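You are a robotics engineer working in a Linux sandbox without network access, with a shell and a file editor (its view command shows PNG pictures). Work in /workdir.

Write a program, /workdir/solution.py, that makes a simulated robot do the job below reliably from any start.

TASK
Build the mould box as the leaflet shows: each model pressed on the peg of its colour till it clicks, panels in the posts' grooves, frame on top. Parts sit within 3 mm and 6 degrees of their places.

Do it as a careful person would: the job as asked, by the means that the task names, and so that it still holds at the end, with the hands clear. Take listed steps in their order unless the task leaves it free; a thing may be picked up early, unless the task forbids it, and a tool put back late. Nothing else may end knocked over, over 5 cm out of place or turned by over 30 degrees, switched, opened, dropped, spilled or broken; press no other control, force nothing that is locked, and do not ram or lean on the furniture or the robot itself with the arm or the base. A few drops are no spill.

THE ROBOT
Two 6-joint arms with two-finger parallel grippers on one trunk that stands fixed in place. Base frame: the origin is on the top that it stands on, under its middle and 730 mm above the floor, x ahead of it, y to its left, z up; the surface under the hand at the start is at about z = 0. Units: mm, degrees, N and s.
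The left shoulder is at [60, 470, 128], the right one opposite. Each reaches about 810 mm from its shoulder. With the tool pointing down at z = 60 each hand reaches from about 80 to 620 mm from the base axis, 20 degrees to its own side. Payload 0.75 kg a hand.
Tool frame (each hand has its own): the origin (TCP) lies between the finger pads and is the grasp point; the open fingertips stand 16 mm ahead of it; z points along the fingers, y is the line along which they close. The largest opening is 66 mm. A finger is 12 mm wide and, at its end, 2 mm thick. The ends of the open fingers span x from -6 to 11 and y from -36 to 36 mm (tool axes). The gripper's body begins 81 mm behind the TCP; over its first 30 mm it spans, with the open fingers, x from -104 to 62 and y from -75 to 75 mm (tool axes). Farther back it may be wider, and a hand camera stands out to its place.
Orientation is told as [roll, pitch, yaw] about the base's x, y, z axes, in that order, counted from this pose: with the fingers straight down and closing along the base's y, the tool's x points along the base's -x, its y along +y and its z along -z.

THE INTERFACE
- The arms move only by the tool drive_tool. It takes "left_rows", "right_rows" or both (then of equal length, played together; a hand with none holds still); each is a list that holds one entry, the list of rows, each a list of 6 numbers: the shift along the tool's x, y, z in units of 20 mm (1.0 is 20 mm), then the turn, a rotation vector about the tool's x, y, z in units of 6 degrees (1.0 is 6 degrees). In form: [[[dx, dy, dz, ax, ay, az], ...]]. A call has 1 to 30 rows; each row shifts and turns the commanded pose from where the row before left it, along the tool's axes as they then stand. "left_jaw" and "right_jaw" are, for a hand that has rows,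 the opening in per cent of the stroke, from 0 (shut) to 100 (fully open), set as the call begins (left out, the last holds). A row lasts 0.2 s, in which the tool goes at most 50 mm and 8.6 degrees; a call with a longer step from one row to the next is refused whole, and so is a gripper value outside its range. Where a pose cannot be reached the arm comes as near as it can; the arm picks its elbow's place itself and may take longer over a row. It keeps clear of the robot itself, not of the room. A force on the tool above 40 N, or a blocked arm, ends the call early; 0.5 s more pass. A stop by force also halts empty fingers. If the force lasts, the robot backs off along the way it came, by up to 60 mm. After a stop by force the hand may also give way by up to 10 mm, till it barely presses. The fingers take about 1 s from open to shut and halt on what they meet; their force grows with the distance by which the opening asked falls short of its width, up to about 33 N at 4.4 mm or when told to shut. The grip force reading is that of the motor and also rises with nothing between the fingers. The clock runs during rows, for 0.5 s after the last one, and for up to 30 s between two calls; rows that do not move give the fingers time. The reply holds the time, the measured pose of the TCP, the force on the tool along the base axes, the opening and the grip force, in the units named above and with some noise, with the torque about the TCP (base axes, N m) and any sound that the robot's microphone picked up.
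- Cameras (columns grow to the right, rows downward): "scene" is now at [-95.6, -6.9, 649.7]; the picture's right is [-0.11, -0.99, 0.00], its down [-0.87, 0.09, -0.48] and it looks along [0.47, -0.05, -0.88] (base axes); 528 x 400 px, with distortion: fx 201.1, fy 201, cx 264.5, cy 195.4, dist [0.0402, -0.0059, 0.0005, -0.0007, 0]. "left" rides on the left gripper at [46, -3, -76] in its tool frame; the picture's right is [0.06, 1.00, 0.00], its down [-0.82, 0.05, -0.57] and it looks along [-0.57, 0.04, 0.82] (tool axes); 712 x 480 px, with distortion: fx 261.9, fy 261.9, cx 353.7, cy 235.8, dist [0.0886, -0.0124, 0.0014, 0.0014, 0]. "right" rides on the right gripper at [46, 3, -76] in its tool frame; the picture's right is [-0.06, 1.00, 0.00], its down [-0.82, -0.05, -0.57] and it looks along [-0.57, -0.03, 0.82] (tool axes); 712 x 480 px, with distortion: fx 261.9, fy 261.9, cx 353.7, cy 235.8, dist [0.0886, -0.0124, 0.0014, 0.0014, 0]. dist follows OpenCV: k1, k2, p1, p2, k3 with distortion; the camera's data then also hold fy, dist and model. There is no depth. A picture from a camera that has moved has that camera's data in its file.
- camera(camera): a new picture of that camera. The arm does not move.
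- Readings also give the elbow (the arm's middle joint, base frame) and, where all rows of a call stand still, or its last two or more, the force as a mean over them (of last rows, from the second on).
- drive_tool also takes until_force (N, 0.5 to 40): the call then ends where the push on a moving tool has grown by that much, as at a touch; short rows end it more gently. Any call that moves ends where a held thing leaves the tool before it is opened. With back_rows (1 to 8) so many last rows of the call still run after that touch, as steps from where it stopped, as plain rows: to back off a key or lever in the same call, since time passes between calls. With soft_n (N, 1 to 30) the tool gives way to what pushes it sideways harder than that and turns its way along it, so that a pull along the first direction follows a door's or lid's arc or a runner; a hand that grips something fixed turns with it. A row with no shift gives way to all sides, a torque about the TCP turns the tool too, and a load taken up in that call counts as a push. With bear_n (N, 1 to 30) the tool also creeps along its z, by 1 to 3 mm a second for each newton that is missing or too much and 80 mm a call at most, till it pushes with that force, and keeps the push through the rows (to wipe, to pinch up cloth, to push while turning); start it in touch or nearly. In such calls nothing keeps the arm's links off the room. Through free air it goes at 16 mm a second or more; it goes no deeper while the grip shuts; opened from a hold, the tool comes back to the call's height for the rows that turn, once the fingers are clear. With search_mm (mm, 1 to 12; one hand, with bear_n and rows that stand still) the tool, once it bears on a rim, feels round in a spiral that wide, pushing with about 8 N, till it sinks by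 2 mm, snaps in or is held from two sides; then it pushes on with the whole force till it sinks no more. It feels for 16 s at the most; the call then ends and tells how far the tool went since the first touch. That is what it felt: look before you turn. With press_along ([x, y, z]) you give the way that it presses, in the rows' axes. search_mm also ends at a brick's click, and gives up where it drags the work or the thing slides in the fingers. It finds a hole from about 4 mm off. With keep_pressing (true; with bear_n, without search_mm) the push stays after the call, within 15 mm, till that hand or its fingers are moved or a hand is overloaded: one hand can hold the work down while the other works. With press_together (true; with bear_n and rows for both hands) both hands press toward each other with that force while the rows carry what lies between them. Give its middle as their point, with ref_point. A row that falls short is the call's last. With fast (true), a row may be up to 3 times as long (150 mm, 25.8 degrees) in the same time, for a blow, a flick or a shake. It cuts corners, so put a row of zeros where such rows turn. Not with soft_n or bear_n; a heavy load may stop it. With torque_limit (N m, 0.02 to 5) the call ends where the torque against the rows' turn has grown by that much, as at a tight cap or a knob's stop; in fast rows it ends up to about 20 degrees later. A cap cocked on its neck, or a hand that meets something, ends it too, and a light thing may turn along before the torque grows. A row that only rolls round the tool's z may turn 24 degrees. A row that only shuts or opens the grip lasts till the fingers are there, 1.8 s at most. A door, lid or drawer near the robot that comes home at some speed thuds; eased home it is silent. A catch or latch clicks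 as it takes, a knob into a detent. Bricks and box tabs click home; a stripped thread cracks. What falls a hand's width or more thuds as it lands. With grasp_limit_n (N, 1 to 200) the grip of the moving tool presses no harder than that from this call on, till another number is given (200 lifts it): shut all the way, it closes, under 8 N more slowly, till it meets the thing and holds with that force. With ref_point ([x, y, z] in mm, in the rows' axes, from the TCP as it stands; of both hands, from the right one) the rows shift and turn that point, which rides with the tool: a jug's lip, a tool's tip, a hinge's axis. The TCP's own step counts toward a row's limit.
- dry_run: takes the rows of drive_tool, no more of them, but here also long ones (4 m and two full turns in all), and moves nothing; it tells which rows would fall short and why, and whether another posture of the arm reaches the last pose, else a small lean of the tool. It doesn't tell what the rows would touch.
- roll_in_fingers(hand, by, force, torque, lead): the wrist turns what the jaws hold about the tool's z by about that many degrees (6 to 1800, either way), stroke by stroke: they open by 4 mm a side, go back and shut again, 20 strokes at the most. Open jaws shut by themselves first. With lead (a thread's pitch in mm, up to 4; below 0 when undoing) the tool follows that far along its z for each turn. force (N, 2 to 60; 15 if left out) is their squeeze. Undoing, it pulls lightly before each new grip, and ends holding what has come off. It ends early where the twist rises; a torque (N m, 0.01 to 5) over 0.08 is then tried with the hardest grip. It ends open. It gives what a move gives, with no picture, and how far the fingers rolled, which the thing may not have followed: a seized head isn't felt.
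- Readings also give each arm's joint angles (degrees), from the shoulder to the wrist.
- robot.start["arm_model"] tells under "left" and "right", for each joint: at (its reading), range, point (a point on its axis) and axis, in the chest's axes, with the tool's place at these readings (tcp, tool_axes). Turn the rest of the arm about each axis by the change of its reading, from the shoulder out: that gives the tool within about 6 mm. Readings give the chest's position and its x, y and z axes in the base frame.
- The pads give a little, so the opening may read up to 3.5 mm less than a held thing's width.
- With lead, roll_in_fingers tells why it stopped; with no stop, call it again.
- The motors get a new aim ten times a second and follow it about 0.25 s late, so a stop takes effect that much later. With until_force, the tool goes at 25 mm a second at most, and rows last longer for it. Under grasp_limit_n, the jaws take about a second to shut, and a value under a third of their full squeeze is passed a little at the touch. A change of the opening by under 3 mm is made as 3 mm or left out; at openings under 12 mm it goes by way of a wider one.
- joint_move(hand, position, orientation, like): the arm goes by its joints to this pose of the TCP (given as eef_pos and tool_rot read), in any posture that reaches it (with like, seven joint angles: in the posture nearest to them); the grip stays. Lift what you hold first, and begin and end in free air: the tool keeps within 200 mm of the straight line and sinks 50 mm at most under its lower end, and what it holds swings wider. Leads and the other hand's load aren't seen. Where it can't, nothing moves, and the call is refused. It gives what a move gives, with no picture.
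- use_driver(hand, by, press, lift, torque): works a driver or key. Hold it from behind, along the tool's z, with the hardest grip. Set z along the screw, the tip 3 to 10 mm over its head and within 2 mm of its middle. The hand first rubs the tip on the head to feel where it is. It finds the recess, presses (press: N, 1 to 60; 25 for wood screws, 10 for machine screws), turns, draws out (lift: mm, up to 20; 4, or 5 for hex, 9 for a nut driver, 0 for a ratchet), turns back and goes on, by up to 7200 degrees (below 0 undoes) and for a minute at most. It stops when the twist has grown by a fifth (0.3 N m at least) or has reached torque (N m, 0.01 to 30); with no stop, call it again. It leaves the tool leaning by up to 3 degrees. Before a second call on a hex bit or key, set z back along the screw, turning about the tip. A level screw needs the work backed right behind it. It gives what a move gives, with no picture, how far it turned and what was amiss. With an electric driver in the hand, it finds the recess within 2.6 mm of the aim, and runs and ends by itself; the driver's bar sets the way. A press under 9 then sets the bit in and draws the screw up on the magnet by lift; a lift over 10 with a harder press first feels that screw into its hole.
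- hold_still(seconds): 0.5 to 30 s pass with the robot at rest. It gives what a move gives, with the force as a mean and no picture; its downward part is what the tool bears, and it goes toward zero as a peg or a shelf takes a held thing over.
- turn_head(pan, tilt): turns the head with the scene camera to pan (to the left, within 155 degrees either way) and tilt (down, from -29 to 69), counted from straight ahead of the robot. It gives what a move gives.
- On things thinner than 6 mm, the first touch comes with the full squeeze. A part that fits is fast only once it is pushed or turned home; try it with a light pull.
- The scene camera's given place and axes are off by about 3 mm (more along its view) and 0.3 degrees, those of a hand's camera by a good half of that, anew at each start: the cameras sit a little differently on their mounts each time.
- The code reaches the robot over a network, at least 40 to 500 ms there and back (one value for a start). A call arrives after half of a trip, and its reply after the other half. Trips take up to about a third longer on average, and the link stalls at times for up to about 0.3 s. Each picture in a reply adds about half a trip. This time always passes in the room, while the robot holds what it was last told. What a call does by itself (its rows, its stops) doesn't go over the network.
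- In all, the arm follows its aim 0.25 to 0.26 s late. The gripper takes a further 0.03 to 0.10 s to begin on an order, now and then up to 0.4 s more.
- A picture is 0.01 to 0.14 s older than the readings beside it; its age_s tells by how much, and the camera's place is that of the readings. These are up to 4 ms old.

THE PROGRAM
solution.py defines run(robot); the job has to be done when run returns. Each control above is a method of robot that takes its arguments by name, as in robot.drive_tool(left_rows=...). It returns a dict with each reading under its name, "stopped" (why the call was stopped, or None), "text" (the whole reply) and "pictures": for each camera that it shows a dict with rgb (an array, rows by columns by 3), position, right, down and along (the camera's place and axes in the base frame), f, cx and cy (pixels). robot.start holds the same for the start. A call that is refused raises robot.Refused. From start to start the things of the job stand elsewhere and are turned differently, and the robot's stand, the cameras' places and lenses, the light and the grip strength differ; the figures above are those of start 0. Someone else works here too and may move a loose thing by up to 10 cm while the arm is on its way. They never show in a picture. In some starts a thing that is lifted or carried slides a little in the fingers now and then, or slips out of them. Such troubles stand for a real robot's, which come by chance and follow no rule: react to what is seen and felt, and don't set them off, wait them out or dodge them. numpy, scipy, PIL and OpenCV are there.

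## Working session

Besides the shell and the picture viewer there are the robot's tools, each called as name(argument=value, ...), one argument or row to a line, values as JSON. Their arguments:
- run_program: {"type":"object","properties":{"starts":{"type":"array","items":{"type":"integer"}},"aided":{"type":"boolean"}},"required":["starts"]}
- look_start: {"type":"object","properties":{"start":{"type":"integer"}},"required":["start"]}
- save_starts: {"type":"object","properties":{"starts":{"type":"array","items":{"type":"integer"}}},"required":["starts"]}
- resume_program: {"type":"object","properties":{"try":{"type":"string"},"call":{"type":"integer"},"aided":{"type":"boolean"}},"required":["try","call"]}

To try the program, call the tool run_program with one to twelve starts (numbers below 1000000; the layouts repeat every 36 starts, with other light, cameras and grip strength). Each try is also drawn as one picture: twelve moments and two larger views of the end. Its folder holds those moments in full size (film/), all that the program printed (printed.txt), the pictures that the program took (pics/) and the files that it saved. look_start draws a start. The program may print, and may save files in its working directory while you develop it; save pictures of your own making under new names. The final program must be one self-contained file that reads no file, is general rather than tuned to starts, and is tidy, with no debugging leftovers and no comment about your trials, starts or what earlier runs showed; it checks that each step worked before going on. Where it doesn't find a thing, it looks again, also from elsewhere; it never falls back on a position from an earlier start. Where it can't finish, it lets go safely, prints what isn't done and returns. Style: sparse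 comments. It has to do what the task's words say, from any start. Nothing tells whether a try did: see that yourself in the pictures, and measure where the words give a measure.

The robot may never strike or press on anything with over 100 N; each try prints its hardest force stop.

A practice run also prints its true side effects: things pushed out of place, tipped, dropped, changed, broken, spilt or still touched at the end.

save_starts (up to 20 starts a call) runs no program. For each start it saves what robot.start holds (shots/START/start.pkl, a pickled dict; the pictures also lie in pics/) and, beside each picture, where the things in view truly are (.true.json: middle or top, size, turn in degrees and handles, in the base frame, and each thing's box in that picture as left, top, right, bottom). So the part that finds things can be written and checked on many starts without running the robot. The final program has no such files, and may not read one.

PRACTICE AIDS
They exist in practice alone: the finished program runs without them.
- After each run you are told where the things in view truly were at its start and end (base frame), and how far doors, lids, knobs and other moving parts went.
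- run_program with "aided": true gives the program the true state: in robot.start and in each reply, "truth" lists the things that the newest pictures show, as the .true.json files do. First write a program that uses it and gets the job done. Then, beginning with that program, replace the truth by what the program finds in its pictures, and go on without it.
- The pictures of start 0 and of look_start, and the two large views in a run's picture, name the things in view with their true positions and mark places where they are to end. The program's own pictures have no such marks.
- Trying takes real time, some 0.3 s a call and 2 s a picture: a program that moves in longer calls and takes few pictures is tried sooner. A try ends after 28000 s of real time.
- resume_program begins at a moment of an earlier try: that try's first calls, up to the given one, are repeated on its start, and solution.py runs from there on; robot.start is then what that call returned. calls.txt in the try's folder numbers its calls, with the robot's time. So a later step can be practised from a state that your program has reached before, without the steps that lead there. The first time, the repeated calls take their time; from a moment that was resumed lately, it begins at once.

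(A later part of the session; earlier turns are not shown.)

```bash
cd /workdir; cat src/a_math.py src/b_shape.py src/c_parts.py
```

```text
"""Builds the mould box: models on their pegs, posts, long panels, short panels, frame."""
import contextlib
import copy
import functools
import itertools

import cv2
import numpy as np
from scipy.optimize import least_squares
from scipy.spatial import ConvexHull
from scipy.spatial.distance import cdist
from scipy.spatial.transform import Rotation

norm = np.linalg.norm
inv = np.linalg.inv


# ---------------------------------------------------------------- poses (mm, degrees)

def turn(axis, angle):
    a = np.radians(np.asarray(angle, float))
    i, j = (axis + 1) % 3, (axis + 2) % 3
    T = np.zeros(a.shape + (4, 4))
    T[..., axis, axis] = T[..., 3, 3] = 1
    T[..., i, i] = T[..., j, j] = np.cos(a)
    T[..., j, i], T[..., i, j] = np.sin(a), -np.sin(a)
    return T


def rx(angle):
    return turn(0, angle)


def ry(angle):
    return turn(1, angle)


def rz(angle):
    return turn(2, angle)


def pose(R, p):
    T = np.eye(4)
    T[:3, :3], T[:3, 3] = R, p
    return T


def shift(x=0.0, y=0.0, z=0.0):
    return pose(np.eye(3), (x, y, z))


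def twist(d):
    return pose(Rotation.from_rotvec(np.radians(d[3:])).as_matrix(), d[:3])


def untwist(T):
    return np.r_[T[:3, 3], Rotation.from_matrix(T[:3, :3]).as_rotvec(degrees=True)]


def apply(T, points):
    offset = T[..., None, :3, 3] if T.ndim > 2 else T[:3, 3]
    return np.asarray(points, float) @ np.swapaxes(T[..., :3, :3], -1, -2) + offset


def nudge(T, d):
    """T shifted along, and turned about its own origin round, the world's axes."""
    return pose(twist(d)[:3, :3] @ T[:3, :3], T[:3, 3] + d[:3])


def about(point, turned):
    return shift(*point) @ turned @ shift(*-point)


def change(A, B):
    """The nudge that takes A to B."""
    return np.r_[B[:3, 3] - A[:3, 3], untwist(B @ inv(A))[3:]]


def heading(v):
    return np.degrees(np.arctan2(v[1], v[0]))


def levelled(T, z):
    return shift(T[0, 3], T[1, 3], z) @ rz(heading(T[:3, 0]))


def angle_between(a, b):
    return np.degrees(np.arctan2(norm(np.cross(a, b)), np.dot(a, b)))


# ---------------------------------------------------------------- arm kinematics

DOWN = ry(180)
UPPER, FORE, HAND, CRANK = 305.85, 300.0, 199.7, 11.23
LIMITS = np.array([[-170, 170], [-100, 66], [26, 172], [-168, 168], [14, 120], [-168, 168]])


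def links(sign, q):
    q = np.asarray(q, float)
    waist = shift(60, -470 * sign, 128) @ rz(sign * q[..., 0])
    shoulder = waist @ ry(q[..., 1])
    elbow = shoulder @ shift(59.55, 0, 300) @ ry(q[..., 2])
    forearm = elbow @ shift(z=FORE) @ rz(sign * q[..., 3])
    wrist = forearm @ ry(q[..., 4])
    return waist, shoulder, elbow, forearm, wrist, wrist @ shift(z=HAND) @ rz(sign * q[..., 5])


def forward(sign, q):
    return links(sign, q)[-1]


def inverse(sign, T):
    d = T[..., :3, 3] - T[..., :3, 2] * HAND - [60, -470 * sign, 128]
    waist = np.degrees(np.arctan2(d[..., 1], d[..., 0]))
    bend = np.arccos(np.clip(((d * d).sum(-1) - UPPER ** 2 - FORE ** 2) / (2 * UPPER * FORE), -1, 1))
    lean = np.arctan2(np.hypot(d[..., 0], d[..., 1]), d[..., 2])
    lean = np.degrees(lean - np.arctan2(FORE * np.sin(bend), UPPER + FORE * np.cos(bend)))
    bend = np.degrees(bend)
    M = ry(-lean - bend) @ rz(-waist) @ T
    return np.stack([sign * waist, lean - CRANK, bend + CRANK,
                     sign * np.degrees(np.arctan2(M[..., 1, 2], M[..., 0, 2])),
                     np.degrees(np.arccos(np.clip(M[..., 2, 2], -1, 1))),
                     sign * np.degrees(np.arctan2(M[..., 2, 1], -M[..., 2, 0]))], -1)


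def jacobian(sign, q, point):
    """The nudge that each joint's degree gives to a point riding on the tool."""
    frames = links(sign, q)
    axes = np.array([T[:3, k] * (sign if k == 2 else 1) for T, k in zip(frames, (2, 1, 1, 2, 1, 2))])
    levers = point - np.array([T[:3, 3] for T in frames])
    return np.c_[np.radians(np.cross(axes, levers)), axes].T


def within_limits(q):
    return np.minimum(q - LIMITS[:, 0], LIMITS[:, 1] - q).min(-1)


# ---------------------------------------------------------------- shapes

def segment(a, b, spacing):
    """Points along a straight edge, each with the piece of edge that it stands for."""
    a, b = np.array(a, float), np.array(b, float)
    n = max(2, int(norm(b - a) / spacing))
    t = (np.arange(n) + 0.75) / (n + 0.5)
    return np.c_[a + (b - a) * t[:, None], np.tile((b - a) / n, (n, 1))]


def outline(corners, z, spacing):
    return np.vstack([segment((*a, z), (*b, z), spacing) for a, b in zip(corners, np.roll(corners, -1, 0))])


def prism(corners, z0, z1, spacing):
    uprights = [segment((*c, z0), (*c, z1), 1.5 * spacing) for c in corners]
    return np.vstack([outline(corners, z0, spacing), outline(corners, z1, spacing)] + uprights)


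def rectangle(hx, hy, x=0.0, y=0.0):
    return np.array([(-hx, -hy), (hx, -hy), (hx, hy), (-hx, hy)], float) + (x, y)


def circle(r, z, n, x=0.0, y=0.0):
    step = 2 * np.pi / n
    c, s = r * np.cos(np.arange(n) * step), r * np.sin(np.arange(n) * step)
    return np.c_[x + c, y + s, np.full(n, z), -s * step, c * step, np.zeros(n)]


def block(x0, x1, y0, y1, z0, z1):
    return np.array(list(itertools.product((x0, x1), (y0, y1), (z0, z1))), float)


class Lathe:
    """A round body on the z axis through (x, y), given as (radius, height) from the bottom up."""

    def __init__(self, profile, x=0.0, y=0.0):
        self.profile, self.centre = np.array(profile, float), np.array([x, y, 0.0])

    def hulls(self):
        rings = [circle(r, z, 12)[:, :3] + self.centre for r, z in self.profile]
        return [np.vstack([a, b]) for a, b in zip(rings, rings[1:]) if abs(a[0, 2] - b[0, 2]) > 0.3]

    def edges(self, eye):
        """Creases and contour as seen from eye."""
        eye = eye - self.centre
        p = np.vstack([[0, self.profile[0, 1]], self.profile, [0, self.profile[-1, 1]]])
        along = np.diff(p, axis=0)
        length = norm(along, axis=1)
        normal = along[:, ::-1] * [1, -1] / length[:, None]
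        found = []
        for (r, z), below, above in zip(self.profile, normal, normal[1:]):
            ring = circle(r, z, int(10 + 2.4 * r))
            facing = np.c_[ring[:, :2] @ eye[:2] / r - r, np.full(len(ring), eye[2] - z)]
            a, b = facing @ below > 0, facing @ above > 0
            found.append(ring[(a != b) | (a & b & (below @ above < 0.75))])
        for start, d, n, size in zip(p, along, normal, length):
            cosine = (start[0] * n[0] - n[1] * (eye[2] - start[1])) / (n[0] * np.hypot(*eye[:2]) + 1e-9)
            if abs(cosine) < 1 and size > 1.2:
                for a in np.arctan2(eye[1], eye[0]) + np.arccos(cosine) * np.array([1, -1]):
                    ends = [(r * np.cos(a), r * np.sin(a), z) for r, z in (start, start + d)]
                    found.append(segment(*ends, 1.5))
        return np.vstack(found) + np.r_[self.centre, 0, 0, 0]


def planes(points):
    return np.unique(ConvexHull(points).equations.round(4), axis=0)


class Shape:
    """Edges to look for, and convex pieces that hide what lies behind them."""

    def __init__(self, lines=np.zeros((0, 6)), hulls=(), lathes=(), grey=1.0):
        self.lines, self.lathes, self.grey = lines, lathes, grey
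        self.hulls = list(hulls) + [h for lathe in lathes for h in lathe.hulls()]
        faces = [planes(h) for h in self.hulls]
        self.first = np.cumsum([0] + [len(f) for f in faces])[:-1]
        self.faces = np.vstack(faces)
        self.corners = np.vstack(self.hulls)
        self.low, self.high = self.corners.min(0), self.corners.max(0)
        self.middle, self.radius = (self.low + self.high) / 2, norm(self.high - self.low) / 2

    def hides(self, eye, points, margin=-0.12):
        rays = points - eye
        hidden = norm(np.cross(rays, self.middle - eye), axis=1) < (self.radius + 2) * norm(rays, axis=1)
        at_eye = self.faces[:, :3] @ eye + self.faces[:, 3] - margin
        rate = rays[hidden] @ self.faces[:, :3].T
        t = -at_eye / np.where(abs(rate) < 1e-9, 1e-9, rate)
        enters = np.maximum.reduceat(np.where(rate <= -1e-9, t, 0), self.first, axis=1)
        leaves = np.minimum.reduceat(np.where(rate > -1e-9, t, 1), self.first, axis=1)
        hidden[hidden] = (np.maximum(enters, 0) < np.minimum(leaves, 1)).any(1)
        return hidden

    def edges(self, eye):
        found = np.vstack([self.lines] + [lathe.edges(eye) for lathe in self.lathes])
        return found[~self.hides(eye, found[:, :3])]


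class Group:
    """Shapes that stand fixed to each other, seen as one."""

    def __init__(self, members):
        self.members = [(shape, T, inv(T)) for shape, T in members]
        self.middle, self.radius, self.grey = members[0][0].middle, members[0][0].radius, members[0][0].grey

    def hides(self, eye, points, margin=-0.12):
        return np.any([shape.hides(apply(back, eye), apply(back, points), margin)
                       for shape, _, back in self.members], 0)

    def edges(self, eye):
        found = []
        for shape, T, back in self.members:
            own = shape.edges(apply(back, eye))
            found.append(np.c_[apply(T, own[:, :3]), own[:, 3:] @ T[:3, :3].T])
        found = np.vstack(found)
        return found[~self.hides(eye, found[:, :3])]


def box(x0, x1, y0, y1, z0, z1):
    """A piece of bulk to keep clear of: pose, half sizes, radius round its z."""
    return shift((x0 + x1) / 2, (y0 + y1) / 2, (z0 + z1) / 2), abs(np.array([x1 - x0, y1 - y0, z1 - z0])) / 2, 0


def drum(r, z0, z1, x=0.0, y=0.0):
    return shift(x, y, (z0 + z1) / 2), np.array([0, 0, (z1 - z0) / 2]), r


def corners_of(piece):
    T, (x, y, z), r = piece
    rim = (rectangle(x, y)[:, None] + circle(r, 0, 12 if r else 1)[:, :2]).reshape(-1, 2)
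    return apply(T, [(*p, side * z) for p in rim for side in (1, -1)])


def moved(T, bulk):
    return [(T @ at, half, r) for at, half, r in bulk]


# ---------------------------------------------------------------- the kit

BASE_TOP, SOCKET, PEG, PIN, WALL = 16.0, 10.0, 7.0, 9.0, 52.0
CORNERS = rectangle(70, 50)
PEGS = {"red": -38.0, "purple": 0.0, "yellow": 38.0}
PAD_MIDDLE, TIP = 2.5, 16.0
PIVOT = np.array([PAD_MIDDLE, 0, 10])  # round which a held part swings


class Grip:
    """The tool's pose on a part: the pads pinch at point, with the fingertips overhang beyond it.

    slack: how far the width met may differ; passing: it leaves the other hand room for a grip that seats the part."""

    def __init__(self, point, turned, overhang, width, cost, slack=3.5, on_table=False, passing=False):
        self.T = shift(*point) @ turned @ DOWN @ shift(-PAD_MIDDLE, 0, overhang - TIP)
        self.width, self.cost, self.slack = width, cost, min(slack, 0.35 * width)
        self.opening, self.on_table, self.passing = min(width + 15, 66), on_table, passing

    def altered(self, **changes):
        other = copy.copy(self)
        vars(other).update(changes)
        return other


class Kind:
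    """What is known of one sort of thing.

    rests: how it can lie on a level top; same: its symmetries; seats: its places on the base;
    entry: how far above a seat it begins to engage; patch: its colour, and that patch's radius and heights;
    makeshifts: grips for when none of the usual ones will do; sure: the share of its edges that a good fit shows."""

    def __init__(self, name, patch, shape, bulk, rests=(np.eye(4),), same=(np.eye(4),), grips=(), seats=(), entry=0.0,
                 makeshifts=(), sure=0.55):
        self.name, self.patch, self.shape, self.bulk, self.sure = name, patch, shape, bulk, sure
        lever = max(0.5, np.radians(norm(shape.high[:2])))
        self.weight = np.array([1, 1, 0.4, lever, lever, lever if len(shape.lines) else 0.03])
        self.same, self.grips, self.seats, self.entry = np.array(same), grips, seats, entry
        self.makeshifts = [*makeshifts] + [grip.altered(opening=grip.width + 7, cost=grip.cost + 1) for grip in [*grips, *makeshifts]]
        self.rests = []
        for R in rests:
            x, y, _ = apply(R, shape.middle)
            self.rests.append(shift(-x, -y, -apply(R, shape.corners)[:, 2].min()) @ R)


def base_kind():
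    hole = 11.5
    lines = [prism(rectangle(95, 75), -BASE_TOP, 0, 4)]
    lines += [prism(rectangle(hole, hole, *corner), -SOCKET + 0.3, 0, 2) for corner in CORNERS]
    lines += [circle(12, 0.4, 32, x) for x in PEGS.values()]
    hulls = [block(hole - 70, 70 - hole, -75, 75, -BASE_TOP, 0), block(-95, 95, hole - 50, 50 - hole, -BASE_TOP, 0)]
    for k in (1, -1):
        hulls += [block(-95, 95, k * 75, k * (50 + hole), -BASE_TOP, 0), block(k * 95, k * (70 + hole), -75, 75, -BASE_TOP, 0)]
    bulk = [box(-95, 95, -75, 75, -BASE_TOP, 0)] + [drum(3, 0, PEG, x) for x in PEGS.values()]
    return Kind("base", ("purple", 12, [BASE_TOP]), Shape(np.vstack(lines), hulls), bulk)


def model_kind(name, colour, profile, tilt, pinch, bulk):
    def width_at(z):
        return 2 * np.interp(z, *np.array(profile).T[::-1])

    costs = {0: 0.3, 20: 0.2, 38: 0, 45: 0, 52: 0.1, 60: 0.5, 75: 0.3, 90: 0, 110: 0.5, 135: 1}
    grips = [Grip((0, 0, pinch), ry(side * lean), 7, width_at(pinch), cost)
             for lean, cost in costs.items() for side in ((1, -1) if lean else (1,))]
    height = profile[-1][1]
    by_foot = [Grip((0, 0, 4.5), ry(lean), 6, 20, 1.5, slack=7) for lean in (-135, -110, -90, -60, 60, 90, 110, 135)]
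    by_head = [Grip((0, 0, height - 4), ry(lean), 4, width_at(height - 4), 1.5) for lean in (-60, -45, 45, 60)]
    by_ends = [Grip((x, 0, height / 2), rx(side), overhang, height, 1.5 + abs(x) / 3)
               for side in (90, -90) for x, overhang in ((0, 6), (-4, 3), (4, 3))]
    return Kind(name, (colour, 13, [13]), Shape(lathes=[Lathe(profile)], grey=0.4), bulk, (ry(tilt), np.eye(4), rx(180)),
                rz(np.arange(0, 360, 15)), grips, [shift(PEGS[colour])], PEG, by_foot + by_head + by_ends)


def post_kind():
    h, w, d, top = 11, 3.2, 6.1, WALL + SOCKET
    section = np.array([(-h, -h), (h, -h), (h, -w), (d, -w), (d, w), (h, w), (h, h), (w, h), (w, d), (-w, d), (-w, h), (-h, h)])
    hulls = [block(-h, d, -h, d, 0, top), block(0, h, -h, -w, 0, top), block(-h, -w, 0, h, 0, top), block(w, h, w, h, 0, top)]
    pin = Lathe([(4.5, top), (4.5, top + PIN - 1.2), (3.3, top + PIN)])
    costs = {0: 0, -15: 0.2, -30: 0.6, -42: 1.2, -50: 2, 15: 0.6, 30: 1.8, 45: 2.6}
    grips = [Grip((0, 0, 51), rz(yaw) @ ry(lean), 9, 22, cost) for yaw in (0, 90, 180, 270) for lean, cost in costs.items()]
    lying = [Grip((0, 0, z), rz(yaw) @ ry(lean), 6, 22, 1) for yaw in (0, 90, 180, 270)
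             for z, lean in ((53, -45), (53, 45), (53, -58), (53, 58), (50, 90), (50, -90), (31, 90), (31, -90), (10, 120), (10, -120))]
    return Kind("post", ("dark", 12, [12, 35, 58]), Shape(prism(section, 0, top, 2), hulls, [pin]),
                [box(-h, h, -h, h, 0, top), drum(4.5, top, top + PIN)],
                [np.eye(4)] + [ry(90) @ rz(a) for a in (0, 90, 180, 270)], grips=grips,
                seats=[shift(*corner, -SOCKET) @ rz(90 * i) for i, corner in enumerate(CORNERS)], entry=SOCKET, makeshifts=lying)


def panel_kind(name, half, seats):
    extent = (-half, half, -2.5, 2.5, 0, WALL)
    costs = {0: 0, -15: 0.2, -30: 0.7, -42: 4.2, 15: 0.3, 30: 1, 42: 4.6}
    grips = [Grip((x, 0, WALL - 11), ry(lean), 9, 5, cost + (x / 20) ** 2)
             for x in (0, -18, 18, -33, 33) for lean, cost in costs.items()]
    by_corner = [Grip((half - 9, 0, WALL - 11), ry(lean) @ rz(back), 9, 5, 9, passing=True) for lean in (42, 50) for back in (0, 180)]
    by_foot = [Grip((x, 0, 11), ry(180 + lean), 9, 5, 9, passing=True) for x in (0, -18, 18) for lean in (-15, 15)]
    across = [Grip((x, 0, WALL / 2), rx(90) @ ry(lean) @ rz(back), 1.6, WALL, 1 + abs(lean) / 20, on_table=True)
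              for x in (0, -16, 16) for lean in (0, -20, 20) for back in (0, 180)]
    return Kind(name, ("blue", 40, [25]), Shape(prism(rectangle(half, 2.5), 0, WALL, 3), [block(*extent)], grey=0.5), [box(*extent)],
                (np.eye(4), rx(90)), (np.eye(4), rz(180)), grips + by_corner, seats, WALL, across + by_foot, sure=0.62)


def frame_kind():
    top = 10.7
    pieces = [(12, 12, *corner) for corner in CORNERS]
    bars = [(58, 7, 0, 50), (58, 7, 0, -50), (7, 38, 70, 0), (7, 38, -70, 0)]
    lines = [prism(rectangle(*piece), 0, top, 3) for piece in pieces] + [circle(5.2, top, 16, *corner) for corner in CORNERS]
    lines += [outline(rectangle(*bar), z, 4) for bar in bars for z in (0.2, top - 0.2)]
    extents = [(x - hx, x + hx, y - hy, y + hy, 0, top) for hx, hy, x, y in pieces + bars]
    flip = shift(z=top) @ ry(180)
    grips = [Grip(point, rz(yaw + back) @ ry(lean), 3.2 - abs(lean) / 25, 14, cost + abs(lean) / 25)
             for point, yaw, cost in (((0, 50, 5), 0, 0), ((70, 0, 5), 90, 0.6))
             for back in (0, 180) for lean in (0, -15, 15, -28, 28)]
    return Kind("frame", ("orange", 90, [9]), Shape(np.vstack(lines), [block(*e) for e in extents], grey=0.5), [box(*e) for e in extents],
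                same=(np.eye(4), rz(180), flip, flip @ rz(180)), grips=grips, seats=[shift(z=WALL)], entry=PIN, sure=0.66)


def leaflet_kind():
    cells = [segment((0, y, 14), (0, y, 276), 10) for y in (-101, 1, 102)] + [segment((0, -200, 146), (0, 200, 146), 10)]
    squares = [outline(rectangle(*r), 0, 6)[:, [2, 1, 0, 5, 4, 3]] for r in ((149, 209, 155, 0), (36, 44, 70, -150))]
    lines = np.vstack(cells + squares)
    lean = ry(26.5)
    shape = Shape(np.c_[apply(lean, lines[:, :3]), apply(lean, lines[:, 3:])], [apply(lean, block(0.3, 3, -211, 211, 0, 305))])
    return Kind("leaflet", None, shape, moved(lean, [box(-4, 110, -216, 216, 0, 310)]))


BASE, POST, FRAME, LEAFLET = base_kind(), post_kind(), frame_kind(), leaflet_kind()
MODELS = [
    model_kind("cask", "purple", [(8, 0), (8, 9), (9.2, 9), (11.1, 11.5), (12.2, 18), (12.3, 26.2), (11, 33.5), (9.2, 35)],
               79, 22, [drum(12.1, 0, 35)]),
    model_kind("buoy", "red", [(8, 0), (8, 9), (12.5, 12.2), (13.1, 16), (12.5, 19), (7.2, 21.8), (3.2, 33), (4.4, 34), (3, 39)],
               90, 15.5, [drum(12.8, 0, 21), drum(6.5, 21, 39)]),
    model_kind("capstan", "yellow", [(8, 0), (8, 9), (12, 9), (12, 13), (8, 15), (6.1, 22.8), (7, 28), (11.3, 30.4), (11.1, 34), (6, 35.5)],
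               93, 12, [drum(12, 0, 36)]),
]
LONG = panel_kind("long panel", 63.5, [shift(0, y) for y in (-50, 50)])
SHORT = panel_kind("short panel", 43.5, [shift(x) @ rz(90) for x in (-70, 70)])
PANELS = [LONG, SHORT]
ORDER = [*MODELS, POST, *PANELS, FRAME]
RACK = Kind("slotted block", ("blue", 70, [35]), Shape(prism(rectangle(36, 72), 0, 22, 4), [block(-36, 36, -72, 72, 0, 22)], grey=0.5),
            [box(-36, 36, -72, 72, 0, 22)], sure=0.7)
SLOTS = [(kind, shift(0, y, 8)) for kind, y in ((SHORT, -54), (SHORT, -18), (LONG, 18), (LONG, 54))]


# ---------------------------------------------------------------- the robot's own bulk

# a finger from its tip back: z, x from and to, y of the inner and the outer face
FINGER = np.array([(16, -1.5, 6.5, 0, 1.5), (-30, -19, 20, 3.5, 20), (-45, -25, 29, 4.5, 24),
                   (-55, -29, 32, 5.3, 25), (-64, -29, 30, 6, 25), (-75, -29, 22, 6, 25)])
BODY = np.array([(x, y, -85, 19) for x in (-21, 0, 19) for y in np.linspace(-66, 66, 7)]
                + [(0, y, -103, 34) for y in (-52, -18, 18, 52)]
                + [(48, 0, -79, 19), (-87, 0, -119, 42), (-50, 0, -120, 27), (0, 0, -135, 46), (0, 0, -170, 48)])


def finger_shape(opening):
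    one = np.array([(x, y + opening / 2, z) for z, *sizes in FINGER for x in sizes[:2] for y in sizes[2:]])
    return Shape(hulls=[one, one * [1, -1, 1]])


def finger_balls(opening):
    balls = []
    for z in (14.5, 11, 6, 0, -7, -15, -24, -34, -45, -57):
        x0, x1, y0, y1 = (np.interp(-z, -FINGER[:, 0], column) for column in FINGER.T[1:])
        r = (y1 - y0) / 2
        balls += [(x, side * (opening / 2 + y0 + r), z, r) for x in np.linspace(x0 + r, x1 - r, 3) for side in (1, -1)]
    return np.array(balls)


@functools.lru_cache(maxsize=None)
def hand_balls(opening):
    return np.vstack([finger_balls(opening), BODY])


def arm_balls(sign, q):
    """Centres and radii of balls round the upper arm (the first five), forearm and wrist."""
    _, shoulder, elbow, _, wrist, _ = links(sign, q)
    centres = [apply(shoulder, [(0, 0, 20), (0, 0, 110), (0, 0, 180), (0, 0, 250), (25, 0, 300)]),
               apply(elbow, [(0, 0, z) for z in (0, 60, 120, 180, 240)]), apply(wrist, [(0, 0, 0)])]
    return np.concatenate(centres, -2), np.array([60, 36, 36, 36, 50, 52, 42, 36, 42, 46, 52.0])


PLINTH = [drum(68, 0, 150), box(-190, -40, -58, 58, 0, 75)] + [(rz(a) @ shift(z=10), np.array([102, 42, 10]), 0) for a in (0, 45, 90, 135)]
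PLINTHS = moved(shift(60, -470), PLINTH) + moved(shift(60, 470), PLINTH)
# round the shoulders the robot refuses to take a hand, going by its readings
KEEP_OUT = [(shift(60, y, 37) @ rz(a), np.array([118 if a % 90 else 113, 46, 38]), 0) for y in (-470, 470) for a in (0, 45, 90, 135)]
MAST = [drum(50, 0, 70)] + moved(shift(z=50) @ ry(-9), [box(-30, 30, -30, 30, 0, 700)])
SURROUNDINGS = [box(-300, 900, -900, -580, 0, 900), box(552, 900, -600, -270, 0, 135), box(585, 900, -600, 900, 0, 60),
                box(190, 600, 462, 900, 0, 70), box(470, 900, 520, 1000, 0, 270)]
```

```bash
cd /workdir; cat src/d_view.py src/e_plan.py
```

```text
# ---------------------------------------------------------------- pictures

OPPONENT = np.array([[0.577, 0.577, 0.577], [0.707, -0.707, 0], [0.408, 0.408, -0.816]], np.float32)
# middle hue, its spread, least saturation
HUES = {"red": (2, 10, 0.4), "orange": (19, 7, 0.52), "yellow": (49, 9, 0.38), "blue": (203, 20, 0.28),
        "pale blue": (203, 20, 0.19), "purple": (265, 25, 0.22)}


def camera_pose(picture):
    R = np.c_[picture["right"], picture["down"], picture["along"]]
    return pose(Rotation.from_matrix(R).as_matrix(), picture["position"])


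def white_of(picture):
    pixels = cv2.blur(picture["rgb"].astype(np.float32), (5, 5)).reshape(-1, 3)[::7]
    pale = pixels[pixels.min(1) >= 0.75 * pixels.max(1)]
    low, high = np.percentile(pale.sum(1), [70, 92])
    return pale[(pale.sum(1) >= low) & (pale.sum(1) <= high)].mean(0)


def sample(image, pixels):
    return cv2.remap(image, pixels.astype(np.float32), None, cv2.INTER_LINEAR, borderMode=cv2.BORDER_REPLICATE)


def matched(miss, strength):
    return np.clip(strength - 0.6, 0, 1) * np.exp(-(miss / 0.9) ** 2)


class View:
    """One picture, its camera's pose T, and the things known to stand in the way: (owner, shape, pose)."""

    def __init__(self, picture, T, white):
        self.T, self.blockers, self.least_grey = T, [], 0
        self.f = np.array([picture["f"], picture["fy"]])
        self.c = np.array([picture["cx"], picture["cy"]])
        self.dist = np.array(picture["dist"], float)
        self.load((picture["rgb"] * 160.0 / white).astype(np.float32))

    def load(self, rgb):
        self.raw, self.rgb = rgb, cv2.GaussianBlur(rgb, (0, 0), 0.7)
        self.image = self.rgb @ OPPONENT.T
        self.size = np.array(rgb.shape[1::-1])
        self.grain = 1.0 + 1.6 * np.median(norm(np.diff(self.image, axis=1), axis=2))
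        self.ridges = {}

    def coarse(self):
        small = copy.copy(self)
        small.f, small.c = self.f / 4, (self.c - 1.5) / 4
        small.load(cv2.resize(self.rgb, None, fx=0.25, fy=0.25, interpolation=cv2.INTER_AREA))
        return small

    def in_hand(self, tool):
        """The view counted from the tool, with the shade between the fingers lightened."""
        other, back = copy.copy(self), inv(tool)
        other.T, other.blockers = back @ self.T, [(owner, shape, back @ T) for owner, shape, T in self.blockers]
        other.load(np.sqrt(640 * np.maximum(self.raw, 1)))
        other.least_grey = 1
        return other

    def project(self, points):
        p = (points - self.T[:3, 3]) @ self.T[:3, :3]
        depth = np.maximum(p[..., 2], 1e-3)
        x, y = p[..., 0] / depth, p[..., 1] / depth
        r = np.minimum(x * x + y * y, 4)
        k1, k2, p1, p2, k3 = self.dist
        return np.stack([x * k + 2 * p1 * x * y + p2 * (r + 2 * x * x),
                         y * k + p1 * (r + 2 * y * y) + 2 * p2 * x * y], -1) * self.f + self.c

    def scale(self, point):
        """Millimetres per pixel."""
        return max((point - self.T[:3, 3]) @ self.T[:3, 2], 20.0) / self.f[0]

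    def sees(self, points, but=()):
        uv = self.project(points)
        seen = ((uv > 3) & (uv < self.size - 4)).all(1)
        for owner, shape, T in self.blockers:
            if seen.any() and owner not in but:
                back = inv(T)
                seen[seen] = ~shape.hides(apply(back, self.T[:3, 3]), apply(back, points[seen]), 0.6)
        return seen

    def likeness(self, colour):
        hue, saturation, value = cv2.split(cv2.cvtColor(self.rgb / 160, cv2.COLOR_RGB2HSV))
        if colour == "dark":
            return np.clip((0.62 - value) / 0.16, 0, 1) * np.clip((0.34 - saturation) / 0.1, 0, 1)
        middle, spread, least = HUES[colour]
        near = np.clip(1.7 - abs((hue - middle + 180) % 360 - 180) / spread, 0, 1)
        return near * np.clip((saturation - least) / 0.15 + 0.5, 0, 1) * (value > 0.12)

    def tint(self, colour, points):
        return sample(self.likeness(colour), self.project(points)[None])[0]

    def cover(self, hulls, balls=()):
        """The part of the picture that these convex pieces and balls take up."""
        mask = np.zeros(self.rgb.shape[:2], np.uint8)
        for hull in hulls:
            uv = self.project(hull[(hull - self.T[:3, 3]) @ self.T[:3, 2] > 8])
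            if len(uv) > 2:
                cv2.fillConvexPoly(mask, cv2.convexHull(np.clip(uv, -5000, 5000).round().astype(np.int32)), 1)
        for *centre, r in balls:
            uv = np.clip(self.project(np.array(centre)), -5000, 5000)
            cv2.circle(mask, (int(uv[0]), int(uv[1])), int(1.1 * r / self.scale(np.array(centre))), 1, -1)
        return cv2.dilate(mask, np.ones((3, 3), np.uint8), iterations=int(self.f[0] / 120)) > 0

    def spots(self, colour, radius, heights, area, covered):
        """Places (x, y) in the area where a patch of that colour and about that radius stands out, best first."""
        cell, rim = 3 + radius // 30, 30 + 1.5 * radius
        x, y = np.meshgrid(np.arange(area[0] - rim, area[1] + rim, cell), np.arange(area[2] - rim, area[3] + rim, cell))
        like = np.pad((self.likeness(colour) * ~covered)[1:-1, 1:-1], 1)
        top = np.mean([sample(like, self.project(np.stack([x, y, np.full(x.shape, z)], -1))) for z in heights], 0)
        score = cv2.GaussianBlur(top, (0, 0), 0.6 * radius / cell) - cv2.GaussianBlur(top, (0, 0), 1.7 * radius / cell)
        width = 2 * int(1.5 * radius / cell) + 1
        peaks = (score >= cv2.dilate(score, np.ones((width, width), np.uint8))) & (score > 0.015)
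        peaks &= (x >= area[0]) & (x <= area[1]) & (y >= area[2]) & (y <= area[3])
        return sorted(zip(score[peaks], np.c_[x[peaks], y[peaks]]), key=lambda entry: -entry[0])

    def edges(self, shape, T, but=()):
        """The shape's visible edge points (own frame), with their pixels, normals and lengths in the picture."""
        found = shape.edges(apply(inv(T), self.T[:3, 3]))
        found = found[self.sees(apply(T, found[:, :3]), but)]
        uv = self.project(apply(T, found[:, :3]))
        along = self.project(apply(T, found[:, :3] + 0.1 * found[:, 3:])) - uv
        length = norm(along, axis=1) + 1e-9
        return found[:, :3], uv, along[:, ::-1] * [1, -1] / length[:, None], np.minimum(10 * length, 12)

    def nearest_edges(self, uv, normal, reach, grey):
        """Distance along each normal to the likeliest edge, and its strength over the grain."""
        t = np.arange(-reach - 1, reach + 1.01, 0.5)
        across = uv[:, None] + normal[:, None] * t[:, None]
        side = (normal[:, ::-1] * [1, -1])[:, None]
        profile = sum(sample(self.image, across + k * side) for k in (-1, 0, 1)) * np.array([max(grey, self.least_grey), 1, 1]) / 3
        slope, t = norm(profile[:, 2:] - profile[:, :-2], axis=2), t[1:-1]
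        peak = (slope[:, 1:-1] >= slope[:, :-2]) & (slope[:, 1:-1] > slope[:, 2:])
        capped = np.minimum(slope[:, 1:-1], 4 * self.grain) + 0.15 * slope[:, 1:-1]
        i = np.argmax(capped * peak * np.exp(-0.5 * (t[1:-1] / (0.7 * reach)) ** 2), 1) + 1
        row = np.arange(len(i))
        a, b, c = slope[row, i - 1], slope[row, i], slope[row, i + 1]
        fine = np.clip(0.25 * (c - a) / np.maximum(2 * b - a - c, 1e-6), -0.25, 0.25)
        return t[i] + fine, b * peak[row, i - 1] / self.grain

    def evidence(self, shape, T, but):
        """How much more of the shape's edges shows than by chance, counting edges that coincide in the picture once."""
        _, uv, normal, length = self.edges(shape, T, but)
        if not len(uv):
            return 0.0
        apart = uv - uv[:, None]
        across = (apart * normal[:, None]).sum(2) ** 2
        overlap = np.exp(-across / 2 - ((apart ** 2).sum(2) - across) / 128) * (normal @ normal.T) ** 4
        met = matched(*self.nearest_edges(uv, normal, 1.5, shape.grey))
        return (met - 0.25) @ (length / np.maximum(overlap @ length / 20, 1))

    def ridge(self, grey):
        """Edge strength for eight directions, for trying many poses at once."""
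        if grey not in self.ridges:
            image = self.image * np.array([max(grey, self.least_grey), 1, 1], np.float32)
            gx, gy = (cv2.Sobel(image, -1, i, 1 - i) / 8 for i in (1, 0))
            xx, xy, yy = (gx * gx).sum(2), (gx * gy).sum(2), (gy * gy).sum(2)
            maps = []
            for a in np.arange(8) * np.pi / 8:
                aligned = (xx - yy) * np.cos(2 * a) + 2 * xy * np.sin(2 * a)
                maps.append(cv2.GaussianBlur(aligned / (xx + yy + 2 * self.grain ** 2), (0, 0), 0.7))
            self.ridges[grey] = np.array(maps, np.float32)
        return self.ridges[grey]

    def support(self, shape, uv, normal):
        way = np.round(np.arctan2(normal[:, 1], normal[:, 0]) * 8 / np.pi).astype(int) % 8
        at = np.clip(np.round(uv).astype(int), 0, self.size - 1)
        return self.ridge(shape.grey)[way, at[..., 1], at[..., 0]]


class Fit:
    """A pose, the share of the expected edges that the pictures show there, and their length in pixels."""

    def __init__(self, T, share=0.0, length=0.0, spread=None):
        self.T, self.share, self.length, self.spread = T, share, length, spread
        self.evidence = (share - 0.3) * length


def best_of(fits):
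    return max(fits, key=lambda found: found.evidence if found.length else -np.inf, default=Fit(np.eye(4)))


def fit(views, shape, T, slack, but=(), prior=None, reaches=(4, 2.5, 1.5, 1.5)):
    """Lays the shape's edges on the pictures'. slack: the spread of the pose about prior, per world axis."""
    prior, weight = T if prior is None else prior, 1 / np.array(slack, float) ** 2
    for reach in reaches:
        terms = []
        for view in views:
            points, uv, normal, length = view.edges(shape, T, but)
            if len(points):
                miss, strength = view.nearest_edges(uv, normal, reach, shape.grey)
                world = apply(T, points)
                moves = [np.tile(e, (len(world), 1)) for e in np.eye(3)]
                moves += [np.cross(np.radians(e), world - T[:3, 3]) for e in np.eye(3)]
                J = [((view.project(world + 0.01 * m) - uv) * normal).sum(1) * 100 for m in moves]
                terms.append(np.c_[np.array(J).T, miss, strength, length])
        if sum(map(len, terms)) < 8:
            return Fit(T)
        terms = np.vstack(terms)
        J, (miss, strength, length) = terms[:, :6], terms[:, 6:].T
        trust = np.clip((strength - 0.7) / 2.5, 0, 1) * length / (4 + length.sum() / 400)
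        d, back = np.zeros(6), change(T, prior)
        for width in reach * np.array([0.7, 0.45, 0.3, 0.25, 0.25]):
            w = trust / (1 + ((miss - J @ d) / width) ** 2)
            spread = inv(J.T @ (J * w[:, None]) + np.diag(weight))
            d = spread @ (J.T @ (w * miss) + weight * back)
        T = nudge(T, d)
    return Fit(T, matched(miss - J @ d, strength) @ length / length.sum(), length.sum(), spread)


def search(view, shape, poses, span, but=(), axes=(0, 1)):
    """Slides each of the poses along the two axes by up to span; returns the best place of each, best first."""
    step = 1.4 * view.scale(poses[0][:3, 3])
    steps = np.arange(-int(span / step), int(span / step) + 1) * step
    grid = np.array(list(itertools.product(steps, steps))) @ np.eye(3)[list(axes)]
    ranked = []
    for T in poses:
        points, _, normal, length = view.edges(shape, T, but)
        if len(points) >= 12:
            skip = int(2 * len(points) / min(length.sum(), 400)) + 1
            pixels = view.project(apply(T, points[::skip]) + grid[:, None])
            score = view.support(shape, pixels, normal[::skip]) @ length[::skip] * skip
            ranked.append((score.max(), shift(*grid[score.argmax()]) @ T))
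    return [T for _, T in sorted(ranked, key=lambda entry: -entry[0])]


def edge_on_handicap(view, tool, thing, others):
    """What counts against poses of a held panel, whose long edges look much the same however it has slid or swung:
    how far its ends would lie off those of the blue strip between the fingers, and a little for a swing or a level slide."""
    eye, angles = apply(inv(tool), view.T[:3, 3]), np.arange(-8, 78, 0.2)
    rays = ry(-angles)[:, :3, 2]
    pixels = view.project(apply(tool, eye * [1, 0, 1] + np.array([70 * rays, 140 * rays])))
    blue = sample(view.likeness("pale blue"), pixels).max(0) - 0.5
    blue = np.where(sample(np.float32(view.cover(others)), pixels).any(0), np.minimum(blue, 0), blue)
    gain, level = 0.4 * np.cumsum(blue), np.cross(tool[2, :3], (0, 1, 0))

    def handicap(poses):
        corners = apply(poses, thing.kind.shape.corners) - eye
        seen = np.degrees(np.arctan2(-corners[..., 0], corners[..., 2]))
        short = (gain - np.minimum.accumulate(gain)).max() - np.interp(seen.max(-1), angles, gain) + np.interp(seen.min(-1), angles, gain)
        swing = np.degrees(np.arccos(np.minimum(poses[..., :3, 0] @ thing.local[:3, 0], 1)))
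        aside = abs((apply(poses @ inv(thing.local), [PIVOT])[..., 0, :] - PIVOT) @ level)
        return 0.11 * np.log(np.maximum(2 * short, 1)) + 0.01 * np.minimum(swing, 6) + 0.012 * aside

    return handicap


def refit_held(view, thing, slack, handicap=lambda poses: 0):
    """The part's pose in the fingers, and whether it has left the one it was taken in, as it fits clearly better swung or slid."""
    shape, far = thing.kind.shape, 20 if thing.kind is FRAME else 9
    swing, far_swung = (76, 8) if thing.kind in PANELS else (48, 3)
    stayed, fits, ranked = fit([view], shape, thing.local, slack, [thing], thing.taken), [], []
    slides = np.array([shift(x, 0, z) for x in np.arange(-far, far + 0.1, 0.6) for z in np.arange(-9, 13, 1.5)])
    for angle in range(-swing, swing + 1, 4):
        T = about(PIVOT, ry(angle)) @ thing.local
        points, _, normal, length = (column[::2] for column in view.edges(shape, T, [thing]))
        tried = slides[norm(slides[:, :3, 3], axis=1) < (far + 5 if abs(angle) < 10 else far_swung)]
        if len(points) >= 8:
            score = view.support(shape, view.project(apply(tried @ T, points)), normal) @ length / length.sum()
            score -= 0.004 * norm(tried[:, :3, 3], axis=1) + handicap(tried @ T)
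            ranked.append((score.max(), tried[score.argmax()] @ T))
    for _, T in sorted(ranked, key=lambda entry: -entry[0])[:5]:
        fits.append(fit([view], shape, T, (1.5, 1, 1.5, 1, 2, 1), [thing], reaches=(3, 2, 1.5)))

    def worth(found):
        gone = norm(apply(found.T, shape.corners) - apply(stayed.T, shape.corners), axis=1).mean()
        return found.share - handicap(found.T) - (found is not stayed) * (0.05 + 0.012 * min(gone, 10))

    found = max([stayed] + fits, key=worth)
    return found, found is not stayed


def track(view, shape, poses, span, slack, but=(), axes=(0, 1)):
    """The best fit near any of the poses; a thing that is large in the picture is first sought in a coarse copy."""
    large = shape.radius > 90 * view.scale(apply(poses[0], shape.middle))
    first, fits = view.coarse() if large else view, []
    for prior in search(first, shape, poses, span, but, axes)[:3]:
        T = fit([first], shape, prior, slack, but).T if large else prior
        fits.append(fit([view], shape, T, slack, but, prior))
    return best_of(fits)


# ---------------------------------------------------------------- planning

RELAY = 4.0  # the cost of setting a part down, or passing it to the other hand, on the way
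BACKED = shift(z=-32)  # where the hand stands for its last look before a grip
RANDOM = np.random.default_rng(0)
MID_AIR = np.array([pose(R, RANDOM.uniform((230, -110, 190), (370, 110, 280)))
                    for R in Rotation.from_quat(RANDOM.normal(size=(3000, 4))).as_matrix()])


class Trouble(Exception):
    """A step didn't come out as it should."""


class Bulk:
    def __init__(self, pieces):
        T = np.array([piece[0] for piece in pieces])
        self.axes, self.centre = T[:, :3, :3], T[:, :3, 3]
        self.half, self.round = np.array([piece[1] for piece in pieces]), np.array([piece[2] for piece in pieces])
        self.extent = np.einsum("kij,kj->ki", abs(self.axes), self.half + self.round[:, None] * [1, 1, 0])

    def gap(self, centres, radii):
        """The least distance from each set of balls, as far as it is under 40 mm."""
        low, high = centres.min((0, 1)) - radii.max() - 40, centres.max((0, 1)) + radii.max() + 40
        k = ((self.centre + self.extent > low) & (self.centre - self.extent < high)).all(1)
        if not k.any():
            return np.full(len(centres), 40.0)
        out = abs((centres.reshape(-1, 3) - self.centre[k, None]) @ self.axes[k]) - self.half[k, None]
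        side = np.hypot(np.maximum(out[..., 0], 0), np.maximum(out[..., 1], 0)) - self.round[k, None]
        side += np.minimum(out[..., :2].max(-1), 0)
        d = np.hypot(np.maximum(side, 0), np.maximum(out[..., 2], 0)) + np.minimum(np.maximum(side, out[..., 2]), 0)
        return np.minimum((d.min(0).reshape(centres.shape[:2]) - radii).min(1), 40)


def line(sign, A, B):
    """Joint angles along the straight way from A to B."""
    d = change(A, B)
    n = int(max(norm(d[:3]) / 8, norm(d[3:]) / 3)) + 1
    return inverse(sign, np.array([nudge(A, d * t) for t in np.linspace(0, 1, n + 1)]))


def lifted(T, heights):
    raised = np.repeat(T[None], len(heights), 0)
    raised[:, 2, 3] += heights
    return raised


def hand_at(T, opening):
    balls = hand_balls(opening)
    return np.c_[apply(T, balls[:, :3]), balls[:, 3]]


def limb_at(sign, q, opening):
    return np.vstack([np.c_[arm_balls(sign, q)], hand_at(forward(sign, q), opening)])


def gap_between(balls, others):
    return (cdist(balls[:, :3], others[:, :3]) - balls[:, 3:] - others[:, 3]).min()


class Space:
    """The room that one arm has among the given bulk."""

    def __init__(self, arm, bulk):
        self.sign, self.shunned, self.offsets = arm.sign, arm.shunned, arm.offsets
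        self.round_hand, self.round_arm, self.keep_out = Bulk(bulk + PLINTHS), Bulk(bulk), Bulk(KEEP_OUT)

    def room(self, q, opening, load=None):
        """Per posture, the gap to the nearest thing and the gap to the table."""
        balls = hand_balls(opening) if load is None else np.vstack([hand_balls(opening), load])
        T = forward(self.sign, q)
        hand, (arm, radii) = apply(T, balls[:, :3]), arm_balls(self.sign, q)
        own = norm(apply(T, BODY[::2, :3])[:, :, None] - arm[:, None, :5], axis=-1) - radii[:5] - BODY[::2, 3:]
        gaps = [self.round_hand.gap(hand, balls[:, 3]), self.round_arm.gap(arm[:, 1:], radii[1:]), own.min((1, 2))]
        return np.min(gaps + [self.allowance(q, opening) + 9], 0), (hand[..., 2] - balls[:, 3]).min(1)

    def allowance(self, q, opening):
        """Per posture, about how far the hand is from where the robot refuses to take it."""
        balls = hand_balls(opening)
        return self.keep_out.gap(apply(forward(self.sign, q - self.offsets), balls[:, :3]), balls[:, 3])

    def spare(self, q):
        """Degrees to the nearest joint limit or shunned posture."""
        return np.min([within_limits(q)] + [norm((q - other) * [1, 1, 1, 0.4, 0.6, 0.3], axis=-1) - 15 for other in self.shunned], 0)

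    def rate(self, T, opening, lift, need=1.0):
        """Per tool pose, the cost of working there and leaving it; infinite where that can't be done."""
        ways = [shift(z=height) @ T for height in np.linspace(0, lift, 4)] + [T @ BACKED]
        q = inverse(self.sign, np.stack(ways, 1))
        spare, cost = self.spare(q).min(1), np.full(len(T), np.inf)
        good = (spare > 0) & (T[:, 2, 2] < -0.45) & (abs(T[:, 2, 1]) < 0.3)
        if good.any():
            gap, height = (value.reshape(-1, 5).min(1) for value in self.room(q[good].reshape(-1, 6), opening))
            lean, roll = np.degrees(np.arccos(np.minimum(-T[good, 2, 2], 1))), np.degrees(np.arcsin(T[good, 2, 1]))
            sums = (lean / 50) ** 2 + (roll / 12) ** 2 + 3 * np.maximum(0, 1 - (gap - need) / 12) ** 2
            sums += np.maximum(0, 1 - spare[good] / 12) ** 2 + (np.maximum(0, 62 - q[good, 0, 2]) / 20) ** 2
            sums += 5 * np.maximum(0, 1 - self.allowance(q[good, 0], opening) / 12) ** 2
            cost[good] = np.where((gap > need) & (height > 0.3), sums, np.inf)
        return cost

    def awkwardness(self, T):
        """Per tool pose in mid air, the cost of the posture; and the postures there and backed off."""
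        q = inverse(self.sign, np.stack([T, T @ BACKED], 1))
        spare = self.spare(q).min(1)
        cost = 3 * np.maximum(0, 1 - spare / 30) ** 2 + (1 + T[:, 2, 2]) ** 2 / 2 + (q[:, 0, 3] / 150) ** 2
        return np.where(spare > 6, cost, np.inf), q

    def above(self, T, opening):
        """The pose straight over T from which to travel."""
        column = lifted(T, np.linspace(0, np.clip(185 - T[2, 3], 0, 150), 12))
        q = inverse(self.sign, column)
        gap = self.room(q, opening)[0]
        good = (within_limits(q) > -2) & (gap >= min(gap[0], 10) - 3)
        good[0] = True
        return column[len(good) - 1 if good.all() else good.argmin() - 1]

    def route(self, a, b, opening, load):
        """Postures to pass, from a to b, that keep the arm and its load clear."""
        at_ends = np.minimum(*self.room(np.array([a, b]), opening, load)) - 2
        ends = forward(self.sign, np.array([a, b]))[:, :3, 3]
        weight, scatter = np.array([1, 1, 1, 0.4, 0.4, 0.3]), np.array([6, 12, 16, 15, 15, 40])

        def free(p, q, margin):
            path = np.linspace(p, q, int((abs(q - p) * weight).max() / 2) + 3)
            away = norm(forward(self.sign, path)[:, None, :3, 3] - ends, axis=-1)
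            return (np.minimum(*self.room(path, opening, load)) >= np.minimum(margin, (at_ends + away / 5).min(1))).all()

        for margin in (24, 14):
            if free(a, b, margin):
                return [a, b]
            for spread in np.linspace(0.25, 1.5, 80):
                shares = [0.5] if RANDOM.random() < 0.5 else [0.1, 0.9]
                step = spread * ([0, -14, 0, 0, 0, 0] + RANDOM.normal(size=(len(shares), 6)) * scatter)
                stops = [a, *np.clip(a + np.outer(shares, b - a) + step, *LIMITS.T), b]
                if all(free(p, q, margin) for p, q in zip(stops, stops[1:])):
                    return stops
        # else grow paths from both ends till two of them meet
        trees = [[[a]], [[b]]]
        for k in range(900):
            own, other, margin = trees[k % 2], trees[1 - k % 2], 14 if k < 500 else 7
            path = own[int(len(own) * RANDOM.random() ** 2)]
            q = np.clip(path[-1] + RANDOM.uniform(0.2, 1.6) * RANDOM.normal(size=6) * scatter, *LIMITS.T)
            if free(path[-1], q, margin):
                own.append(path + [q])
                for rest in sorted(other, key=lambda rest: norm((rest[-1] - q) * weight))[:2]:
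                    if free(q, rest[-1], margin):
                        return (own[-1] + rest[::-1])[::-1 if k % 2 else 1]
        raise Trouble("no free way for the arm")

    def viewpoints(self, target, distance, leans=(0, 20, 35), need=15):
        """Tool poses that show the target above the fingers, with their costs and postures."""
        poses = np.array([shift(*target) @ rz(way) @ ry(lean) @ rz(yaw - way) @ DOWN @ shift(-8, 0, -distance)
                          for lean in leans for way in range(0, 360 if lean else 1, 45) for yaw in range(0, 360, 30)])
        q = inverse(self.sign, poses)
        keep = self.spare(q) > 4
        if keep.any():
            keep[keep] = np.minimum(*self.room(q[keep], 66)) > need
        return poses[keep], q[keep]


class Carry:
    """One move of a part by one arm: the grip (in the part's own frame), where the part goes, and who takes it there."""

    def __init__(self, cost, sign=0, grip=None, hold=None, goal=None, seat=None, onward=None):
        self.cost, self.sign, self.grip, self.hold = cost, sign, grip, hold
        self.goal, self.seat, self.onward = goal, seat, onward


class Planner:
    """Finds how to bring a part to one of its seats, by way of the table or of the other hand if need be.

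    Its tables tell, per arm and grip, the cost of having the part somewhere and the tool's pose there."""

    def __init__(self, kind, spaces, grips):
        self.kind, self.spaces, self.grips = kind, spaces, grips
        self.holds = kind.same[None] @ np.array([grip.T for grip in grips])[:, None]
        self.own_cost = np.array([grip.cost for grip in grips]) / 2

    def table(self, T, lift, wanted=True):
        tools = T @ self.holds
        costs = np.full((2, *tools.shape[:2]), np.inf)
        for space, cost, rows in zip(self.spaces, costs, np.broadcast_to(wanted, costs.shape[:2])):
            for opening in {grip.opening for grip in self.grips}:
                some = rows & [grip.opening == opening for grip in self.grips]
                cost[some] = space.rate(tools[some].reshape(-1, 4, 4), opening, lift).reshape(-1, tools.shape[1])
        return costs.min(2) + self.own_cost, tools[np.arange(len(tools)), costs.argmin(2)]

    def holding(self, sign, T):
        """The table for a part at T that this arm holds by the last of the grips."""
        costs = np.full((2, len(self.holds)), np.inf)
        costs[[space.sign for space in self.spaces].index(sign), -1] = 0
        return costs, np.array([T @ self.holds[:, 0]] * 2)

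    def meeting(self, giver, taker):
        """The cost of the best place in mid air for the part to change hands, and that place."""
        sides = [(space, carry.grip.opening, *space.awkwardness(MID_AIR @ carry.hold))
                 for carry in (giver, taker) for space in self.spaces if space.sign == carry.sign]
        costs = sides[0][2] + sides[1][2]
        for k in np.argsort(costs)[:min(np.isfinite(costs).sum(), 25)]:
            room = min(np.min(space.room(q[k], opening)) for space, opening, _, q in sides)
            gap = min(gap_between(*(limb_at(space.sign, q[k, 0] - told * space.offsets, opening) for space, opening, _, q in sides))
                      for told in (0, 1))
            if room > 22 and gap > 12:
                return costs[k], MID_AIR[k]
        return np.inf, None

    def handover(self, T, source, end, best):
        """A carry that ends in the other hand, if there is a better one than best."""
        pairs, start = [], source[0] - self.own_cost
        end = np.where([grip.passing for grip in self.grips], end.min() + RELAY + 1, end)
        hands = [[hand_at(hold, grip.opening) for hold in holds] for grip, holds in zip(self.grips, self.holds)]
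        for a, g in np.argwhere(RELAY + start + end.min() < best.cost):
            giver = Carry(RELAY + start[a, g], self.spaces[a].sign, self.grips[g], inv(T) @ source[1][a, g])
            giving = hand_at(giver.hold, giver.grip.opening)
            for k in np.flatnonzero(giver.cost + end[1 - a] < best.cost):
                for hold, taking in zip(self.holds[k], hands[k]):
                    if (gap := gap_between(giving, taking)) > 12:
                        cost = end[1 - a, k] + 3 * max(0, 1 - (gap - 12) / 24) ** 2
                        pairs.append((giver, Carry(cost, self.spaces[1 - a].sign, self.grips[k], hold)))
        for giver, taker in sorted(pairs, key=lambda pair: pair[0].cost + pair[1].cost)[:40]:
            if giver.cost + taker.cost + 0.8 < best.cost:
                cost, goal = self.meeting(giver, taker)
                if giver.cost + taker.cost + cost < best.cost:
                    best = Carry(giver.cost + taker.cost + cost, giver.sign, giver.grip, giver.hold, goal, onward=taker)
        return best

    def plan(self, T, source, seats, spots, regrip):
        """source: the table for taking hold; seats: the free ones by number; spots: places on the table with penalties."""
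        def carry(table, extra, seat=None):
            costs = source[0] + table[0] + extra
            at = np.unravel_index(costs.argmin(), costs.shape)
            hold = inv(T) @ source[1][at]
            return Carry(costs[at], self.spaces[at[0]].sign, self.grips[at[1]], hold, table[1][at] @ inv(hold), seat)

        ends = {number: self.table(seat, self.kind.entry + 22) for number, seat in seats.items()}
        best = min((carry(table, 4 * RELAY * regrip, number) for number, table in ends.items()), key=lambda found: found.cost)
        start, end = source[0], np.min([costs for costs, _ in ends.values()], 0)
        if self.kind in PANELS:
            return self.handover(T, source, end, best)
        wanted, idle = (start < start.min() + 2.5) | (end < end.min() + 2.5), 0
        for penalty, spot in spots:
            if not RELAY + penalty + start.min() + end.min() < best.cost - 0.3 or idle > 40 and best.cost < 2.5 * RELAY:
                break
            there = self.table(spot, 40, wanted)
            found = carry(there, RELAY + penalty + min((there[0] + end).min(), end.min() + 2 * RELAY))
            best, idle = (found, 0) if found.cost < best.cost - 0.1 else (best, idle + 1)
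        return best
```

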